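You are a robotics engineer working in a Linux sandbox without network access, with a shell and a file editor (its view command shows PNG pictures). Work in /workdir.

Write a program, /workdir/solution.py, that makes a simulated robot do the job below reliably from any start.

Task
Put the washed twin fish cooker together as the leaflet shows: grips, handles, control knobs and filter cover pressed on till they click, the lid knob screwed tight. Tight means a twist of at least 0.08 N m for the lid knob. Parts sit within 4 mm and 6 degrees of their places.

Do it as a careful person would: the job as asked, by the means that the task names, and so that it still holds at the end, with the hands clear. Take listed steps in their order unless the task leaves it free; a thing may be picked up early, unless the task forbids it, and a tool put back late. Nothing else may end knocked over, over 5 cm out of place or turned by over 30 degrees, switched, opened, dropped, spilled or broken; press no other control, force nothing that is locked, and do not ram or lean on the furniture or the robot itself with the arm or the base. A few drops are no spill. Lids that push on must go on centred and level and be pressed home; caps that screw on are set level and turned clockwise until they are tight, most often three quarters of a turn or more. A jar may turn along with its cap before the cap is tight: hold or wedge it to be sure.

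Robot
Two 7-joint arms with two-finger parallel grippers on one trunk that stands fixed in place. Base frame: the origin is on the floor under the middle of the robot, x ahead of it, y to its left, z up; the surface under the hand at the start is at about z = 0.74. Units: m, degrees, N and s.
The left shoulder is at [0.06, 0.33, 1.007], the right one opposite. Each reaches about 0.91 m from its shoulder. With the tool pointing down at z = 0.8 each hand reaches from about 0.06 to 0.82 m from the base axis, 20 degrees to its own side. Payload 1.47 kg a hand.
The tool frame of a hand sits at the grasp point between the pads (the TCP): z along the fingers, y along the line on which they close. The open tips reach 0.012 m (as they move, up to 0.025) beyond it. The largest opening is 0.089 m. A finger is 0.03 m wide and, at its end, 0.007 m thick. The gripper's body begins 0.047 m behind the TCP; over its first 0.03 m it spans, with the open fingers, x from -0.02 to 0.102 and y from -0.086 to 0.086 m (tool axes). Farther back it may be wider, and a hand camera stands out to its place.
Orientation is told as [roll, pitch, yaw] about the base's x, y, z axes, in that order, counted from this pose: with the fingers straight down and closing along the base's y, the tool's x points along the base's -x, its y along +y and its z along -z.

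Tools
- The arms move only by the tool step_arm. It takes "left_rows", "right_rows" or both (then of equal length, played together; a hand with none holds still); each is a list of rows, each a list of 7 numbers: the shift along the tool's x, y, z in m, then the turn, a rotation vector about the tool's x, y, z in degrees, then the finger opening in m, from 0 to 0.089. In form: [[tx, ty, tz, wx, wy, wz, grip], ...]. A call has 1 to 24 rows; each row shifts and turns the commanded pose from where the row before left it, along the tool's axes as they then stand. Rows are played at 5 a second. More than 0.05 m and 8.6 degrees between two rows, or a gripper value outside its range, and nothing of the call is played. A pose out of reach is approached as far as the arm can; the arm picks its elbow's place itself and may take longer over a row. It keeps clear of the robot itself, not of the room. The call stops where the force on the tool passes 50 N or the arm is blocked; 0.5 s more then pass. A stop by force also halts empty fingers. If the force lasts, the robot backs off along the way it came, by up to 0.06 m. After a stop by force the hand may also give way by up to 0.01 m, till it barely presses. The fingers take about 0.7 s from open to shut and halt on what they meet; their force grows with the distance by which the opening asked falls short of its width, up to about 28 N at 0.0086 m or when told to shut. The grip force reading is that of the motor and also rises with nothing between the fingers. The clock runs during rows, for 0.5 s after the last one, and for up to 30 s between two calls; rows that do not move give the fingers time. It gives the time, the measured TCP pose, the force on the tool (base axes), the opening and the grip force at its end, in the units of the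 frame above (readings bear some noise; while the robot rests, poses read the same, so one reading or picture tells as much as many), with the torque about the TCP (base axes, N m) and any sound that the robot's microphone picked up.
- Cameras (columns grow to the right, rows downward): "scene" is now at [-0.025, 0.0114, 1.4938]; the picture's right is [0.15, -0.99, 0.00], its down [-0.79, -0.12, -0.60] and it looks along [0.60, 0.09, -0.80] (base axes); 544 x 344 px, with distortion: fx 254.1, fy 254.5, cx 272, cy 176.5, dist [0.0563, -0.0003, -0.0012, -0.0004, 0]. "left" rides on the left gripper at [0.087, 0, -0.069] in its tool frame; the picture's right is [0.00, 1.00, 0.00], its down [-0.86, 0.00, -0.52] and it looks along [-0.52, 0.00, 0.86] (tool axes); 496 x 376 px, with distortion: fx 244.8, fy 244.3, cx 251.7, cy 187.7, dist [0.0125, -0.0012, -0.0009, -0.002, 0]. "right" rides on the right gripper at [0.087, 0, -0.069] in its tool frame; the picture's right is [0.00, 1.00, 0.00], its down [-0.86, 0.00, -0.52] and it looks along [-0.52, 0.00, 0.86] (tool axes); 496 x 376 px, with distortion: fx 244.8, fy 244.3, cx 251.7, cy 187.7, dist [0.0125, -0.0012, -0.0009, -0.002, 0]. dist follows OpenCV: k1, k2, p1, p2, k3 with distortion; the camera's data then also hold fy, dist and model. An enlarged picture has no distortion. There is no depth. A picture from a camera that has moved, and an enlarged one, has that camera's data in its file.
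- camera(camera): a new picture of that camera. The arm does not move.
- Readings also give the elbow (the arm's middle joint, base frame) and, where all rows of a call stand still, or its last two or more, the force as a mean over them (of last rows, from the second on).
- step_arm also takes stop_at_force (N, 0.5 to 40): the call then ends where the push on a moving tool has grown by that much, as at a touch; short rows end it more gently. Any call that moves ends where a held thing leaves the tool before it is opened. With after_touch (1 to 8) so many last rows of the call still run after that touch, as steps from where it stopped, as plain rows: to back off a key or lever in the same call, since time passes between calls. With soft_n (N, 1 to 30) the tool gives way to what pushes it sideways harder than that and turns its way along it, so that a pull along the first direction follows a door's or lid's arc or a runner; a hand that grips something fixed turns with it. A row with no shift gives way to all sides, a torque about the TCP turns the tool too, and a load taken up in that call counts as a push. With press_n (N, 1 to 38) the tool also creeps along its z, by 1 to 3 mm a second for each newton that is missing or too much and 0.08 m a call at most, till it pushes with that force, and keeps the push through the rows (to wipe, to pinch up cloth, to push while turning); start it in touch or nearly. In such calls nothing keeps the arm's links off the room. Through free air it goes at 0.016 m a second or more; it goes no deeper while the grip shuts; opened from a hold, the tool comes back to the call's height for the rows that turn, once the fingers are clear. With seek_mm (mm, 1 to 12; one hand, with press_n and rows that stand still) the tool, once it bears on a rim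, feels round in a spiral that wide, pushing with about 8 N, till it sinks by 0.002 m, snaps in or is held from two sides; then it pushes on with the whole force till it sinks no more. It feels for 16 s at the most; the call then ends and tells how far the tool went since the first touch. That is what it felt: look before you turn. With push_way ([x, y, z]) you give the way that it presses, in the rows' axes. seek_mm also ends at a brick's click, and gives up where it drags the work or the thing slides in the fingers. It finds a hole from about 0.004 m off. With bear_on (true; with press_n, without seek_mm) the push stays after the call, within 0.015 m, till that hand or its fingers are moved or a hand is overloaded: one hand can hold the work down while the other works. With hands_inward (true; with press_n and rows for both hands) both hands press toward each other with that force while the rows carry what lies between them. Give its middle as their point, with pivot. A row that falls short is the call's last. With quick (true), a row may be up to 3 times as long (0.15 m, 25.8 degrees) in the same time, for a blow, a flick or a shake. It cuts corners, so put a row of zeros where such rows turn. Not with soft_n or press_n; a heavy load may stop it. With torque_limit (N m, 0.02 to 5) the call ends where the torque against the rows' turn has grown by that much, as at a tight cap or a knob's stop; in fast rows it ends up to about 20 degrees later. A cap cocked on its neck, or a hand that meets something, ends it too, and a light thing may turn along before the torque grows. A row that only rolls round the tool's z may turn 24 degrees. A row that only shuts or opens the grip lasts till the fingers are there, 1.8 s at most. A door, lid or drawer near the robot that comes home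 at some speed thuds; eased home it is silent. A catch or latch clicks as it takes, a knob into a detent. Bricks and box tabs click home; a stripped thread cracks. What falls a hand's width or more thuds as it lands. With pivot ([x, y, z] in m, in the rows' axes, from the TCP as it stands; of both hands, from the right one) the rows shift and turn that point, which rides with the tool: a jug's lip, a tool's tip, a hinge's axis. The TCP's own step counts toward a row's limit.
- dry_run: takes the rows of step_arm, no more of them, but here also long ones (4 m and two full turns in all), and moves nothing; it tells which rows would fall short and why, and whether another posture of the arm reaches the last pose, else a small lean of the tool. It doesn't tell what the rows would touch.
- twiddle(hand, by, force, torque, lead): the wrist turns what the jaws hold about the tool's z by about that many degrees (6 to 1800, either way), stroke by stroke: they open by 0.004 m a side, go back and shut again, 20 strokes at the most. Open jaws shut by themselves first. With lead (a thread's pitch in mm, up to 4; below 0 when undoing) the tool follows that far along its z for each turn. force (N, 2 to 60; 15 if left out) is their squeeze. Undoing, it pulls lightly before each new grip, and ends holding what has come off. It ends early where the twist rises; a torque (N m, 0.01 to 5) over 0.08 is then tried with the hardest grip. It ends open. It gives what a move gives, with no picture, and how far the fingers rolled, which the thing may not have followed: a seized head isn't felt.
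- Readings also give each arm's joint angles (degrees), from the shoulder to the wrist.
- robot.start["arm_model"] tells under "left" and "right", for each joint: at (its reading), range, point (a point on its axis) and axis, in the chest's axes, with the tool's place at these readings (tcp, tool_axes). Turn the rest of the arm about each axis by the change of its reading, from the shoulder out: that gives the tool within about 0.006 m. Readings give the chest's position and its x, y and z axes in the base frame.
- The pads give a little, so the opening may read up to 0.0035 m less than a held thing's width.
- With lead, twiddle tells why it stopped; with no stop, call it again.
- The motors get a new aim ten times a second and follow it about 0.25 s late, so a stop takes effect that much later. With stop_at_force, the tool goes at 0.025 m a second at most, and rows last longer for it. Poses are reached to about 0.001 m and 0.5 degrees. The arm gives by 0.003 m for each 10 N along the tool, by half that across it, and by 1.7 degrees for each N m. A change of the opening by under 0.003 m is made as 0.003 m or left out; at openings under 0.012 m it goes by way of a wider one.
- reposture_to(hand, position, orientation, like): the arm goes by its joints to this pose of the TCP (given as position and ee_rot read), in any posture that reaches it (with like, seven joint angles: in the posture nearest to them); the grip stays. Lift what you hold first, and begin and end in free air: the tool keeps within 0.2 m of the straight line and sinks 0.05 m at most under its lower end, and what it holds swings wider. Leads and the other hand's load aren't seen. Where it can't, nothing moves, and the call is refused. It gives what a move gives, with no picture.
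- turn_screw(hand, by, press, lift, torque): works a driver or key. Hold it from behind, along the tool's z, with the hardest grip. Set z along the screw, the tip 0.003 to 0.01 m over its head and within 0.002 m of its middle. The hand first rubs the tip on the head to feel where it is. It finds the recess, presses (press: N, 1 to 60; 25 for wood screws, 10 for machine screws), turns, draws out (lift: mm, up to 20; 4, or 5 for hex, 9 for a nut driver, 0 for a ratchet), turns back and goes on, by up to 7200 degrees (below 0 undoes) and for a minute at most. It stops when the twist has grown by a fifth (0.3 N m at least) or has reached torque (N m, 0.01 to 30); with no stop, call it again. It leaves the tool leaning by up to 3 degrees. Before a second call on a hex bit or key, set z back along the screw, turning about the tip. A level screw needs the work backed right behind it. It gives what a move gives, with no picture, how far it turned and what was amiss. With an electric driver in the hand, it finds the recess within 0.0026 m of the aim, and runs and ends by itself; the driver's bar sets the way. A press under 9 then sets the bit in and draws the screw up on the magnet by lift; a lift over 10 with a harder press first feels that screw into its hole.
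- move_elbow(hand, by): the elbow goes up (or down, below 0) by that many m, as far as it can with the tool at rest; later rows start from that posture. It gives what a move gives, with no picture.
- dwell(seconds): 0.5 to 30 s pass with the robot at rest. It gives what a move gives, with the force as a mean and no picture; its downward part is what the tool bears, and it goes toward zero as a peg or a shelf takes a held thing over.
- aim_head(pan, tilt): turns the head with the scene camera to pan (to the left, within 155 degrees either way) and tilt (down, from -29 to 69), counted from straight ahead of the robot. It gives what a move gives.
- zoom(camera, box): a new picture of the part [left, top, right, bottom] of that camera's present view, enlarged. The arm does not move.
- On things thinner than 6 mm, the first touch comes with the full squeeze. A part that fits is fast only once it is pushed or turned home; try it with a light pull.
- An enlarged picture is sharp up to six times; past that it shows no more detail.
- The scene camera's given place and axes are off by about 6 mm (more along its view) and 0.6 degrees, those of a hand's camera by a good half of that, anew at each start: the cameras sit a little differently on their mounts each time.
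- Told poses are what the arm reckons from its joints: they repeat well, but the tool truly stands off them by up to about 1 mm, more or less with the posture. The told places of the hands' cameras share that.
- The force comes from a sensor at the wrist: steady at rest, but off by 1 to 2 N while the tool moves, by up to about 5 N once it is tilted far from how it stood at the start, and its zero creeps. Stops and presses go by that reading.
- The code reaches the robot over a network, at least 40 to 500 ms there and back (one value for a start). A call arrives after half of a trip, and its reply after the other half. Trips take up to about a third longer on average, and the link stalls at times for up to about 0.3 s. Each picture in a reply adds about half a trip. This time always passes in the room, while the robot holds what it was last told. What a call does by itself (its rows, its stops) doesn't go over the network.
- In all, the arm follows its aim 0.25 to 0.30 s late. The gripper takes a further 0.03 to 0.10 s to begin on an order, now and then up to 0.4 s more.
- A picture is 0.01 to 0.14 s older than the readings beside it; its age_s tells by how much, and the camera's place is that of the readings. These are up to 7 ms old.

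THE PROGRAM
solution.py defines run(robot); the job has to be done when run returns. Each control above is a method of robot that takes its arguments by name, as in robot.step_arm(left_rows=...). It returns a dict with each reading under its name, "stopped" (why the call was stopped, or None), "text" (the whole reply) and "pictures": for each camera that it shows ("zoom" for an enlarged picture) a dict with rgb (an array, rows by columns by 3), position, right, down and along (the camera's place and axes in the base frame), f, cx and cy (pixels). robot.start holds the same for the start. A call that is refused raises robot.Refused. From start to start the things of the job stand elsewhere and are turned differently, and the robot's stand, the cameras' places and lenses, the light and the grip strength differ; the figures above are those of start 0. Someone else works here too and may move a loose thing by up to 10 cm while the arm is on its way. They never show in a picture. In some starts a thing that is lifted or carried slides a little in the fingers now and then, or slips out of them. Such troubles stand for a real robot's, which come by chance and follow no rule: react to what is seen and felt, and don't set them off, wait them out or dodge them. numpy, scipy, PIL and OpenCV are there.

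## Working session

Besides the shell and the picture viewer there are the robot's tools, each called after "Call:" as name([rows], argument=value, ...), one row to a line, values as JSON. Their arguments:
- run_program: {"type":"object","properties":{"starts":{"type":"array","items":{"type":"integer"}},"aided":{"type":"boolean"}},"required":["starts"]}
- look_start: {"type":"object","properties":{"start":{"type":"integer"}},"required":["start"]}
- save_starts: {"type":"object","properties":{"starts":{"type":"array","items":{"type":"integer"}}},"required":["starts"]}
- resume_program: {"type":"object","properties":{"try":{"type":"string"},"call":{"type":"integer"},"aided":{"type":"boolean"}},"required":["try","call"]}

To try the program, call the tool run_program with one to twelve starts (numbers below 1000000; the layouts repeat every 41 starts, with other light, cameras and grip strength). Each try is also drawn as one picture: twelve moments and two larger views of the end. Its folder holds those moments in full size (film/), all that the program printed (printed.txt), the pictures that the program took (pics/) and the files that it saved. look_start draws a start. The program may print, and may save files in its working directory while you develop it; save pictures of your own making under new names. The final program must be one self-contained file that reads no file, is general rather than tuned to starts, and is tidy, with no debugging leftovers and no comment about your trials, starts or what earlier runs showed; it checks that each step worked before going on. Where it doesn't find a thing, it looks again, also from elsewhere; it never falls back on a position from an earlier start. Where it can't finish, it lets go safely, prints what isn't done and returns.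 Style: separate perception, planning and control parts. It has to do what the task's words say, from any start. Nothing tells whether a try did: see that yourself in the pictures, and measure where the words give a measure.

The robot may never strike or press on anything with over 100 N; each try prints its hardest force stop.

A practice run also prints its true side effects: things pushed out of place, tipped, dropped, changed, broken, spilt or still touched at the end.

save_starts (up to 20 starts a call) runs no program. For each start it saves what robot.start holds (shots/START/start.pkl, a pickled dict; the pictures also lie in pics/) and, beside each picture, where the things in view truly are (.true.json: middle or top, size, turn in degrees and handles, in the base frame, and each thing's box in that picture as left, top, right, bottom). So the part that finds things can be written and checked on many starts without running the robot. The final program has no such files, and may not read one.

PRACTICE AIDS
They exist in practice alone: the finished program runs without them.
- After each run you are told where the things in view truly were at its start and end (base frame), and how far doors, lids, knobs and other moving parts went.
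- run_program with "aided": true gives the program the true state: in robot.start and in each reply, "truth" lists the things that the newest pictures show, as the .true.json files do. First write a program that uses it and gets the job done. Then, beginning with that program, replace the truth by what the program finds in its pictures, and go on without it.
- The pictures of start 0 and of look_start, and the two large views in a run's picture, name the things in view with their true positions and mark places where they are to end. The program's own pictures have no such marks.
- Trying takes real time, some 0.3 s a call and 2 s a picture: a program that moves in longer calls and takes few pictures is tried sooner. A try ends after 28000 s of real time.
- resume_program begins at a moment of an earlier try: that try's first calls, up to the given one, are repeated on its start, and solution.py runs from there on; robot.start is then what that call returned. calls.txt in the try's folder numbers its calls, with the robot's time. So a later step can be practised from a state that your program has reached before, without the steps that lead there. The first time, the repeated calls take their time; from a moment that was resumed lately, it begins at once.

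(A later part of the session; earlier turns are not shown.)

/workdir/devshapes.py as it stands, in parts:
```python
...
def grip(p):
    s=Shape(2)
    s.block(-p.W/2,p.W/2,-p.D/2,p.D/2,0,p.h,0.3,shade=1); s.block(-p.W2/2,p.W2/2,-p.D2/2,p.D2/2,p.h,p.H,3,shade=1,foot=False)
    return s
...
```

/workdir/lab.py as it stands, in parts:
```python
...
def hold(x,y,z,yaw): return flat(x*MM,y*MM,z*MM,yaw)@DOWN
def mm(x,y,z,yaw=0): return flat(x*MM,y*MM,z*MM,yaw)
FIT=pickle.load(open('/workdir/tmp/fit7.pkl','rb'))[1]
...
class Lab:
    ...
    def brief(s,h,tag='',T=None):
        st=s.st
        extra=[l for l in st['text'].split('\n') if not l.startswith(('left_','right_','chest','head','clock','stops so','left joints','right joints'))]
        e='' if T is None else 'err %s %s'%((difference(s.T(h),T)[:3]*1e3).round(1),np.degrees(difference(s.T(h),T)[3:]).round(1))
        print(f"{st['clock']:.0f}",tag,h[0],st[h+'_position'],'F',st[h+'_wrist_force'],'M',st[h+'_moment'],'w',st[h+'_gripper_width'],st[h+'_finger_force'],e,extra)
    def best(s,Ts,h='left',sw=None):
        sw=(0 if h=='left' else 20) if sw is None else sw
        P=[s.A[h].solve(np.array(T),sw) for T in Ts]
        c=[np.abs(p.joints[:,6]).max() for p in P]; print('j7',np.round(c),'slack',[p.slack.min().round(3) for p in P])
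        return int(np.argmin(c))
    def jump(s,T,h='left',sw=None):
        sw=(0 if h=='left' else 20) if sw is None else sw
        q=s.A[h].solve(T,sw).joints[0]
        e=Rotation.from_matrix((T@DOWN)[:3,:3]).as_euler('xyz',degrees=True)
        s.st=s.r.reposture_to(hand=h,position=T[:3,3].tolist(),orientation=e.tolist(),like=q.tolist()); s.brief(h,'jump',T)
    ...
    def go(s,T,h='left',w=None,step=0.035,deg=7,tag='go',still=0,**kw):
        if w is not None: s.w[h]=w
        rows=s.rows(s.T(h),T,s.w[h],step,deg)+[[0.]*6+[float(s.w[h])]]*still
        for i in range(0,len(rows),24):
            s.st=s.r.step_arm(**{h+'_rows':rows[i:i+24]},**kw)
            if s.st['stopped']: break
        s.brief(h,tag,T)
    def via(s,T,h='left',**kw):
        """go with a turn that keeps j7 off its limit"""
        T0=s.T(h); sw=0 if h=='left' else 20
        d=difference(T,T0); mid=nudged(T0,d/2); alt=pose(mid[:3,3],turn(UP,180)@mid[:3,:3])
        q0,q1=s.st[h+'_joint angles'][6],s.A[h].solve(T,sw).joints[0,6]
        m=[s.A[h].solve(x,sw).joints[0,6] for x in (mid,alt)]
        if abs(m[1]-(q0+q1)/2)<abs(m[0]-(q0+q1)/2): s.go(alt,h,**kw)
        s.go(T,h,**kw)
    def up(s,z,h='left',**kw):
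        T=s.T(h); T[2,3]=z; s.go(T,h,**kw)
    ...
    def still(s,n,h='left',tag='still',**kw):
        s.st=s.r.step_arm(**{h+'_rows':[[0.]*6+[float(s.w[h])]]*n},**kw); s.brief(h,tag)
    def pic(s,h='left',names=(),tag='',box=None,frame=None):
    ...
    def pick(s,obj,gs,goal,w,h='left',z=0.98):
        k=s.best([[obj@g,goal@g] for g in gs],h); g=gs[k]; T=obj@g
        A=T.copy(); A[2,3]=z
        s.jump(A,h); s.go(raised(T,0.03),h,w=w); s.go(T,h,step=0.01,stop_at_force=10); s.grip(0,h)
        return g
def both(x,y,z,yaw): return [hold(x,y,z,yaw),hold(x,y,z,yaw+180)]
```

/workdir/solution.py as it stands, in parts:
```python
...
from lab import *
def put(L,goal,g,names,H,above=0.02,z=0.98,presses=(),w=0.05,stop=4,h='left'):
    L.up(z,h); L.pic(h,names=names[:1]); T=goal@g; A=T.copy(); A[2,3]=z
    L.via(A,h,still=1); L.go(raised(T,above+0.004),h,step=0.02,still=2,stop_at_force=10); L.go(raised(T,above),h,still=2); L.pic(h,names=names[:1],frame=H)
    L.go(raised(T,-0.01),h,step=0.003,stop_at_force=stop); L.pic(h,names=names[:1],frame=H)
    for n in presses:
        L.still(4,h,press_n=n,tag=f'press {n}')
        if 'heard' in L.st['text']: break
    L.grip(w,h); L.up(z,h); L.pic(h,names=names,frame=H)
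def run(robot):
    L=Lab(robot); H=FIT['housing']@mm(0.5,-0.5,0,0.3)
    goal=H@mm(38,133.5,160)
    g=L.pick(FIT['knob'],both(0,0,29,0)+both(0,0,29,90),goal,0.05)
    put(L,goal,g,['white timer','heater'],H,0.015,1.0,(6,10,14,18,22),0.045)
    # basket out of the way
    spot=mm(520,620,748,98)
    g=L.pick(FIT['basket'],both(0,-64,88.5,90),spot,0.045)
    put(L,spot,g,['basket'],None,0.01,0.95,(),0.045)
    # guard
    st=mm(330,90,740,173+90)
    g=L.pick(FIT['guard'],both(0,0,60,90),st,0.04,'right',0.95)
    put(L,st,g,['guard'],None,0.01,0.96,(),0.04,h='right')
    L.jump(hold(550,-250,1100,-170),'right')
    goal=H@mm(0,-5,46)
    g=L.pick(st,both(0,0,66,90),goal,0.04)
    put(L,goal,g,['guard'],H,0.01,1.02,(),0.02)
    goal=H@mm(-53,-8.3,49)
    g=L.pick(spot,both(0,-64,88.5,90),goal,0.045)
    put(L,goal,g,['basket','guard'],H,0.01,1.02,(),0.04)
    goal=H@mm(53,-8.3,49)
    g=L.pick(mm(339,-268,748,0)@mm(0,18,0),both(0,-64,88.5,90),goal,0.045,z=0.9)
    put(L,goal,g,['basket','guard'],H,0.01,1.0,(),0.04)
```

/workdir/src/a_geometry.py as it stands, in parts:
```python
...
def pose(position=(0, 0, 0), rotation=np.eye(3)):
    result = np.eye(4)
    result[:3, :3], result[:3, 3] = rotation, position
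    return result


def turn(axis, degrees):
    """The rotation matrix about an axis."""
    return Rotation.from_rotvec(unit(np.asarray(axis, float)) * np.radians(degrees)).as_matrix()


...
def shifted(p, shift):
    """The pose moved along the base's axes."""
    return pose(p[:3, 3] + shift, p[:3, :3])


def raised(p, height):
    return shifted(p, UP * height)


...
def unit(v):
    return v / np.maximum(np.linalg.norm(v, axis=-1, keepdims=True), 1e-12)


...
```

View /workdir/tmp/m.png

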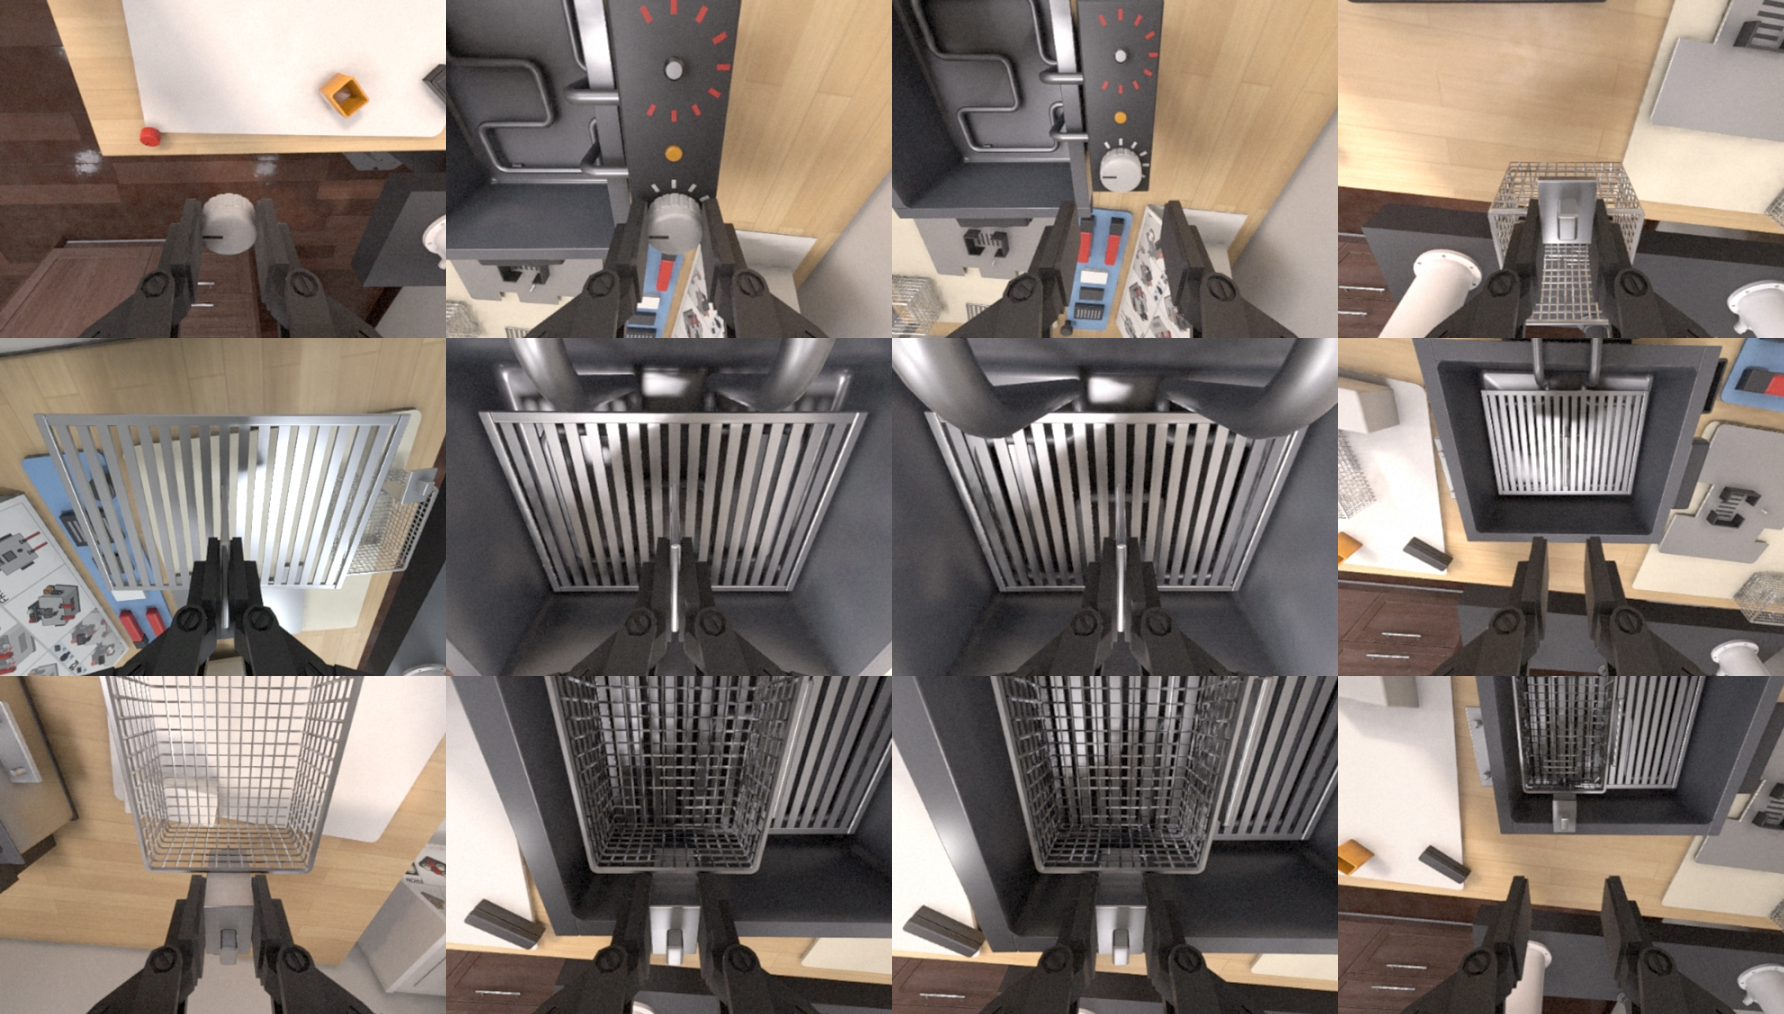

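```bash
cd /workdir
tail -2 runs/015_start0/calls.txt
python3 - <<'E'
s=open('solution.py').read()
a=s.index("def run(robot)")
s=s[:a].replace("L.still(4,h,press_n=n,tag=f'press {n}')","L.still(4,h,press_n=n,tag=f'press {n}',**(way(L,h) if mode=='way' else dict(soft_n=2)))").replace("stop=4,h='left')","stop=4,h='left',mode='way')")+'''
def way(L,h):
    T=L.T(h); r=T[:3,3]-L.A[h].shoulder; r[2]=0
    return dict(push_way=(T[:3,:3].T@unit(-UP-0.25*unit(r))).tolist())
def about(p,axis,deg):
    R=turn(axis,deg); p=np.array(p)*MM; return pose(p-R@p,R)
def ferry(L,obj,gs,st,w,names):
    g=L.pick(obj,gs,st,w,'right',0.84)
    put(L,st,g,names,None,0.005,0.88,(),w,h='right')
def run(robot):
    L=Lab(robot); H=FIT['housing']@mm(0.5,-0.5,0,0.3)
    goal=H@mm(-53,-8.3,49)
    g=L.pick(H@mm(-51.7,3.8,49),both(0,-64,88.5,90),goal,0.04,z=0.95)
    L.go(raised(L.T(),0.003)); L.go(raised(goal@g,0.002),still=2); L.go(goal@g); L.grip(0.04); L.up(0.95); L.pic(names=['basket'],frame=H)
    for x,sx,mode in ((767,53.6,'way'),(713,-53,'soft')):
        goal=H@mm(sx,-142,132); obj=mm(x,-13,748)
        gs=both(0,45,31,90); g=gs[L.best([[obj@g,goal@g] for g in gs])]
        T=obj@about((0,45,10),(0,1,0),-15)@g
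        L.jump(shifted(T,(-0.08,0.03,0.2))); L.go(T@mm(0,0,-40),w=0.04); L.go(T,step=0.01,stop_at_force=8); L.grip(0); L.pic(names=['handle'])
        L.go(shifted(T,(-0.03,0,0.1)))
        put(L,goal,g,['handle','basket'],H,0.016,0.95,(6,10,14,18,22),0.04,mode=mode)
    goal=H@mm(0,0,121.5)
    g=L.pick(FIT['lid'],both(0,22,33,90),goal,0.08,z=0.9)
    put(L,goal,g,['lid','handle','pot'],H,0.02,0.97,(),0.08)
    L.jump(hold(400,450,1100,180))
    ferry(L,FIT['filt'],both(0,0,27,0),mm(480,-120,748),0.06,['grease'])
    ferry(L,FIT['lidknob'],both(0,0,42,0),mm(480,-40,748),0.055,['lid knob'])
    ferry(L,FIT['cover'],both(0,0,26,0),mm(560,-80,748),0.075,['cover'])
    L.jump(hold(550,-250,1100,-170),'right')
'''
open('solution.py','w').write(s)
E
```

```text
171 309.9 s step_arm
172 310.1 s camera
```

Call:
resume_program(try="015_start0", call=171, aided=true)

```text
start 0: the program ran to its end; ended at 503 s after 117 calls; force stops 0; side effects: none; picture: runs/016_start0/film.png
truly, at the start (base frame, m): fish cooker housing middle [0.631, 0.26, 0.802], turned -82.0 degrees; enamel oil pot middle [0.592, 0.857, 0.798], turned -174.0 degrees; heater unit middle [0.524, 0.561, 0.817], turned -92.0 degrees; element guard middle [0.53, -0.365, 0.778], turned 173.0 degrees; small fry basket middle [0.358, 0.142, 0.787], turned 98.0 degrees; small fry basket middle [0.339, -0.268, 0.795], turned 0.0 degrees; drip cup middle [0.344, 0.645, 0.768], turned -45.0 degrees; fish cooker lid middle [0.536, -0.055, 0.763], turned 0.0 degrees; grease filter middle [0.74, -0.13, 0.752], turned 0.0 degrees; charcoal filter middle [0.74, -0.2, 0.752], turned 0.0 degrees; red heat knob middle [0.284, 0.913, 0.755], turned -131.0 degrees; white timer knob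 middle [0.327, 0.796, 0.756], turned 178.0 degrees; basket handle middle [0.713, -0.013, 0.757], turned 0.0 degrees; side grip middle [0.332, 0.593, 0.76], turned -92.0 degrees; basket handle middle [0.767, -0.013, 0.757], turned 0.0 degrees; side grip middle [0.342, 0.493, 0.76], turned -36.0 degrees
truly, at the end (base frame, m): fish cooker housing middle [0.631, 0.259, 0.802], turned -81.0 degrees; enamel oil pot middle [0.603, 0.262, 0.818], turned 98.0 degrees; heater unit middle [0.649, 0.269, 0.841], turned -81.0 degrees; element guard middle [0.6, 0.261, 0.816], turned -81.0 degrees; small fry basket middle [0.567, 0.31, 0.836], turned -81.0 degrees; small fry basket middle [0.58, 0.206, 0.836], turned -81.0 degrees; drip cup middle [0.344, 0.645, 0.768], turned -45.0 degrees; fish cooker lid middle [0.604, 0.262, 0.876], turned -82.0 degrees; grease filter middle [0.48, -0.119, 0.752], turned 0.0 degrees; charcoal filter middle [0.74, -0.2, 0.752], turned 0.0 degrees; red heat knob middle [0.284, 0.913, 0.755], turned -131.0 degrees; white timer knob middle [0.741, 0.244, 0.909], turned -83.0 degrees; basket handle middle [0.454, 0.293, 0.881], turned -81.0 degrees; side grip middle [0.605, 0.119, 0.842], turned -82.0 degrees; basket handle middle [0.468, 0.19, 0.881], turned -82.0 degrees; side grip middle [0.342, 0.493, 0.76], turned -36.0 degrees
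[0.4796, -0.0399, 0.7993] F [-0.3, -0.1, 0.1] M [0.01, -0.06, -0.01] w 0.0335 28.3 err [-0.4  0.1  0.3] [0.  0.  0.3] []
470 go r [0.4799, -0.0401, 0.7953] F [-0.5, -0.2, 0.0] M [0.02, -0.09, -0.01] w 0.0335 27.0 err [-0.1 -0.1  0.3] [ 0.   0.  -0.2] []
472 go r [0.4801, -0.0397, 0.7891] F [-0.3, -0.1, 0.1] M [0.02, -0.08, 0.0] w 0.0335 27.2 err [0.1 0.3 9.1] [ 0.   0.  -0.2] ["stopped in row 5 (right hand): the force on the tool changed by as much as was asked; the commanded pose now lies on the row's line, as far along as the tool got"]
473 grip r [0.4801, -0.0397, 0.7891] F [-0.5, -0.2, 0.1] M [0.02, -0.08, 0.0] w 0.0553 0.0  []
475 go r [0.4805, -0.0404, 0.8805] F [-0.5, 0.1, -0.1] M [-0.02, -0.08, -0.01] w 0.0553 0.1 err [ 0.4 -0.7  0.5] [-0.  -0.1 -0. ] []
j7 [174.   8.] slack [np.float64(0.041), np.float64(0.041)]
479 jump r [0.7402, -0.2779, 0.8397] F [-0.3, 0.0, 0.1] M [0.0, -0.06, -0.02] w 0.0553 0.0 err [-0.2 -0.5 -0.3] [-0.2  0.2 -0.2] []
480 go r [0.7409, -0.2766, 0.8046] F [-0.3, -0.1, 0.5] M [0.03, -0.06, 0.0] w 0.0752 0.0 err [0.5 0.8 0.7] [ 0.2 -0.2  0.4] []
482 go r [0.7404, -0.2776, 0.7734] F [-0.3, -0.1, 0.2] M [0.01, -0.06, -0.01] w 0.0752 0.1 err [ 0.  -0.2 -0.5] [ 0.1 -0.1 -0.1] []
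484 grip r [0.7404, -0.2777, 0.7735] F [-0.3, -0.1, 0.2] M [0.02, -0.07, -0.01] w 0.058 27.4  []
486 go r [0.7409, -0.2776, 0.8804] F [-0.4, -0.1, -0.3] M [0.01, -0.07, -0.01] w 0.058 27.1 err [0.5 0.1 0.4] [-0.1  0.  -0. ] []
489 go r [0.5598, -0.0796, 0.8802] F [-0.4, -0.1, -0.1] M [0.01, -0.08, -0.01] w 0.058 28.1 err [-0.2  0.4  0.2] [-0.2  0.2 -0.2] []
494 go r [0.5603, -0.0798, 0.7829] F [-0.3, 0.0, -0.1] M [0.0, -0.06, -0.01] w 0.058 27.8 err [ 0.3  0.2 -0.1] [-0.   0.1  0.1] []
495 go r [0.5603, -0.0798, 0.779] F [-0.5, -0.1, -0.3] M [0.02, -0.08, -0.01] w 0.058 27.8 err [0.3 0.2 0. ] [-0.   0.1  0.1] []
497 go r [0.5601, -0.0801, 0.7732] F [-0.2, -0.1, 0.1] M [0.02, -0.08, -0.02] w 0.058 28.2 err [ 0.1 -0.1  9.2] [ 0.2 -0.2  0.1] ["stopped in row 6 (right hand): the force on the tool changed by as much as was asked; the commanded pose now lies on the row's line, as far along as the tool got"]
499 grip r [0.5601, -0.0799, 0.7732] F [-0.3, 0.0, 0.0] M [-0.01, -0.07, -0.02] w 0.0752 0.1  []
501 go r [0.56, -0.0799, 0.8799] F [-0.4, -0.1, -0.1] M [0.0, -0.07, -0.01] w 0.0752 0.0 err [-0.1  0.  -0.1] [ 0.  -0.1 -0. ] []
503 jump r [0.5501, -0.2505, 1.1002] F [-0.3, -0.2, 0.1] M [0.01, -0.06, -0.02] w 0.0752 0.0 err [ 0.1 -0.5  0.2] [ 0.1  0.  -0.2] []
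```

```bash
cd /workdir && cat > lg.sh <<'E'
cat runs/$1/printed.txt | sed -e 's/M \[[^]]*\]//' -e 's/np.float64//g' -e 's/the force on the tool changed.*//' | grep -E "$2" | cut -c1-${3:-150}
E
chmod +x lg.sh; ./lg.sh 016_start0 "TRUTH.*frame|press|stopped|grip|reach|rror" | grep -v "in frame \[2" | head -70
```

```text
322 grip l [0.5364, 0.304, 0.8769] F [-0.2, -0.2, 1.2]  w 0.024 28.0  []
326 grip l [0.5247, 0.304, 0.8775] F [-0.3, 0.0, 0.5]  w 0.0393 0.1  []
   TRUTH small fry basket [0.57, 0.311, 0.836] -81.0 tilt 0 [0.789, 0.883] in frame [-53.5 -26.1  95.9] yaw 0
   TRUTH small fry basket [0.585, 0.205, 0.836] -82.0 tilt 0 [0.789, 0.883] in frame [ 53.6 -27.   96. ] yaw -1
337 grip l [0.7613, 0.0322, 0.7787] F [-0.3, -0.4, 0.3]  w 0.0265 28.1  []
   TRUTH basket handle [0.471, 0.188, 0.897] -82.0 tilt 15 [0.885, 0.909] in frame [  53.5 -142.3  156.9] yaw -1
350 go l [0.5162, 0.1937, 0.915] F [-0.3, -0.1, 0.9]  w 0.0265 27.8 err [ 0.4 -0.9 21.9] [-0.2  0.2 -0.1] ["stopped in row 5 (left hand): 
   TRUTH basket handle [0.471, 0.187, 0.893] -82.0 tilt 14 [0.881, 0.905] in frame [  54.5 -142.4  152.9] yaw -1
352 press 6 l [0.5162, 0.1939, 0.9149] F [-0.5, -1.2, 6.2]  w 0.0265 28.3  []
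353 press 10 l [0.5161, 0.1938, 0.9149] F [-1.1, -0.4, 10.6]  w 0.0265 27.7  []
355 press 14 l [0.5162, 0.1937, 0.9148] F [-2.5, -0.1, 14.0]  w 0.0265 27.8  []
356 press 18 l [0.5132, 0.1959, 0.902] F [-0.9, 2.0, 10.8]  w 0.0245 28.2  []
358 press 22 l [0.5127, 0.1962, 0.9004] F [-2.6, 2.0, 22.3]  w 0.024 27.6  ['heard: snap']
360 grip l [0.5124, 0.1964, 0.9005] F [0.1, -0.1, 0.4]  w 0.04 0.1  []
   TRUTH small fry basket [0.57, 0.311, 0.836] -81.0 tilt 0 [0.789, 0.883] in frame [-53.5 -26.1  95.9] yaw 0
   TRUTH small fry basket [0.58, 0.206, 0.836] -81.0 tilt 0 [0.789, 0.883] in frame [ 51.8 -31.8  96. ] yaw 0
   TRUTH basket handle [0.468, 0.19, 0.881] -82.0 tilt 0 [0.872, 0.89] in frame [  51.1 -144.9  140.9] yaw -1
370 grip l [0.7075, 0.0319, 0.7786] F [-0.3, -0.3, 0.9]  w 0.0265 28.2  []
   TRUTH basket handle [0.456, 0.293, 0.896] -81.0 tilt 13 [0.884, 0.909] in frame [ -52.6 -141.6  155.9] yaw 0
   TRUTH basket handle [0.468, 0.19, 0.881] -82.0 tilt 0 [0.872, 0.89] in frame [  51.1 -144.9  140.9] yaw -1
383 go l [0.5004, 0.2991, 0.9146] F [0.1, 0.0, 0.1]  w 0.0265 27.8 err [ 0.4 -0.9 21.5] [-0.3 -0.1 -0. ] ["stopped in row 5 (left hand): 
   TRUTH basket handle [0.456, 0.293, 0.892] -81.0 tilt 13 [0.88, 0.904] in frame [ -52.6 -141.6  151.9] yaw 0
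   TRUTH basket handle [0.468, 0.19, 0.881] -82.0 tilt 0 [0.872, 0.89] in frame [  51.1 -144.9  140.9] yaw -1
385 press 6 l [0.5007, 0.2995, 0.9145] F [-1.7, -0.2, 6.1]  w 0.0265 28.1  []
386 press 10 l [0.5008, 0.2994, 0.9145] F [-2.5, 0.4, 10.8]  w 0.0265 27.9  []
388 press 14 l [0.5012, 0.2992, 0.9143] F [-2.1, -1.1, 13.0]  w 0.0265 28.2  []
390 press 18 l [0.4984, 0.2996, 0.9027] F [-2.4, 0.2, 6.6]  w 0.0253 28.5  []
391 press 22 l [0.499, 0.3, 0.9004] F [-3.6, 1.8, 18.8]  w 0.024 27.9  ['heard: snap']
393 grip l [0.4986, 0.3002, 0.9004] F [-0.2, -0.3, 0.4]  w 0.04 0.1  []
   TRUTH small fry basket [0.567, 0.31, 0.836] -81.0 tilt 0 [0.789, 0.883] in frame [-52.9 -29.2  95.9] yaw 0
   TRUTH small fry basket [0.58, 0.206, 0.836] -81.0 tilt 0 [0.789, 0.883] in frame [ 51.8 -31.8  96. ] yaw 0
   TRUTH basket handle [0.454, 0.293, 0.881] -81.0 tilt 0 [0.872, 0.89] in frame [ -52.9 -143.5  140.8] yaw 0
   TRUTH basket handle [0.468, 0.19, 0.881] -82.0 tilt 0 [0.872, 0.89] in frame [  51.1 -144.9  140.9] yaw -1
403 grip l [0.5366, -0.0319, 0.7812] F [0.5, -0.4, 0.4]  w 0.066 27.8  []
   TRUTH fish cooker lid [0.603, 0.262, 0.896] -82.0 tilt 0 [0.88, 0.912] in frame [-1.00e-01 -8.00e-01  1.56e+02] yaw -1
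417 go l [0.6261, 0.2651, 0.8943] F [-0.1, -0.1, -2.2]  w 0.066 28.2 err [ 0.6 -0.1  9.8] [ 0.1 -0.1 -0.3] ["stopped in row 11 (left hand): 
   TRUTH fish cooker lid [0.603, 0.262, 0.876] -82.0 tilt 0 [0.861, 0.891] in frame [-1.00e-01 -8.00e-01  1.36e+02] yaw -1
418 grip l [0.6257, 0.2649, 0.8943] F [-0.2, -0.2, 0.6]  w 0.0795 0.0  []
   TRUTH enamel oil pot [0.603, 0.262, 0.818] 98.0 tilt 0 [0.768, 0.868] in frame [-0.1 -0.7 78. ] yaw 179
   TRUTH fish cooker lid [0.604, 0.262, 0.876] -82.0 tilt 0 [0.861, 0.89] in frame [  0.    0.2 136. ] yaw -1
   TRUTH basket handle [0.454, 0.293, 0.881] -81.0 tilt 0 [0.872, 0.89] in frame [ -52.9 -143.5  140.8] yaw 0
   TRUTH basket handle [0.468, 0.19, 0.881] -82.0 tilt 0 [0.872, 0.89] in frame [  51.1 -144.9  140.9] yaw -1
431 grip r [0.7407, -0.1288, 0.7757] F [-0.4, -0.1, 0.1]  w 0.0408 28.0  []
444 go r [0.4804, -0.1194, 0.7756] F [-0.3, -0.2, 0.8]  w 0.0408 27.9 err [ 0.4  0.6 10.6] [ 0.1 -0.  -0.1] ["stopped in row 5 (right hand): 
445 grip r [0.4803, -0.1194, 0.7756] F [-0.3, -0.1, 0.2]  w 0.06 0.2  []
454 grip r [0.6895, -0.3457, 0.7895] F [-0.4, -0.1, 0.1]  w 0.0335 28.0  []
472 go r [0.4801, -0.0397, 0.7891] F [-0.3, -0.1, 0.1]  w 0.0335 27.2 err [0.1 0.3 9.1] [ 0.   0.  -0.2] ["stopped in row 5 (right hand): 
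473 grip r [0.4801, -0.0397, 0.7891] F [-0.5, -0.2, 0.1]  w 0.0553 0.0  []
484 grip r [0.7404, -0.2777, 0.7735] F [-0.3, -0.1, 0.2]  w 0.058 27.4  []
497 go r [0.5601, -0.0801, 0.7732] F [-0.2, -0.1, 0.1]  w 0.058 28.2 err [ 0.1 -0.1  9.2] [ 0.2 -0.2  0.1] ["stopped in row 6 (right hand): 
499 grip r [0.5601, -0.0799, 0.7732] F [-0.3, 0.0, 0.0]  w 0.0752 0.1  []
```

```bash
cd /workdir
tail -1 runs/016_start0/calls.txt
python3 - <<'E'
s=open('solution.py').read()
a=s.index("def run(robot)")
s=s[:a]+'''def run(robot):
    L=Lab(robot); H=FIT['housing']@mm(0.5,-0.5,0,0.3); D=H@mm(0,0.2,121,-0.3)
    goal=D@mm(0,22,11)
    g=L.pick(mm(480.4,-119.4,748),both(0,0,27,0),goal,0.06,z=0.9)
    L.up(0.97); L.via(raised(goal@g,0.06)); L.go(raised(goal@g,0.022),still=2); L.go(raised(goal@g,0.02),still=2); L.pic(names=['grease'],frame=D)
    L.go(raised(goal@g,-0.005),step=0.002,stop_at_force=2); c=L.pic(names=['grease'],frame=D); L.pic(box=(170,170,330,290))
    L.grip(0.046); L.pic(names=['grease'],frame=D); L.up(0.97); L.pic(names=['grease'],frame=D)
    goal=D@mm(0,-42,11)
    g=L.pick(mm(480.1,-39.7,748),both(0,0,42,0),goal,0.055,z=0.9)
    L.up(0.97); L.via(raised(goal@g,0.06)); L.go(raised(goal@g,0.018),still=2); L.go(raised(goal@g,0.015),still=2); L.pic(names=['lid knob'],frame=D)
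    L.go(raised(goal@g,-0.005),step=0.002,stop_at_force=3); L.pic(names=['lid knob'],frame=D)
    L.still(4,press_n=4); L.pic(names=['lid knob'],frame=D)
    for i in range(3):
        L.st=robot.twiddle(hand='left',by=720,force=15,torque=0.15,lead=1.25); L.brief('left','twiddle'); L.pic(names=['lid'],frame=D)
    L.w['left']=0.05
    L.up(0.97); L.pic(names=['lid'],frame=D)
    goal=D@mm(0,22,20)
    g=L.pick(mm(560.1,-80,748),both(0,0,21.5,90),goal,0.088,z=0.9)
    put(L,goal,g,['cover','lid'],D,0.014,0.97,(6,10,14,18,22),0.085)
    L.jump(hold(400,450,1100,180)); L.pic('scene')
'''
open('solution.py','w').write(s)
E
```

```text
288 502.9 s reposture_to
```

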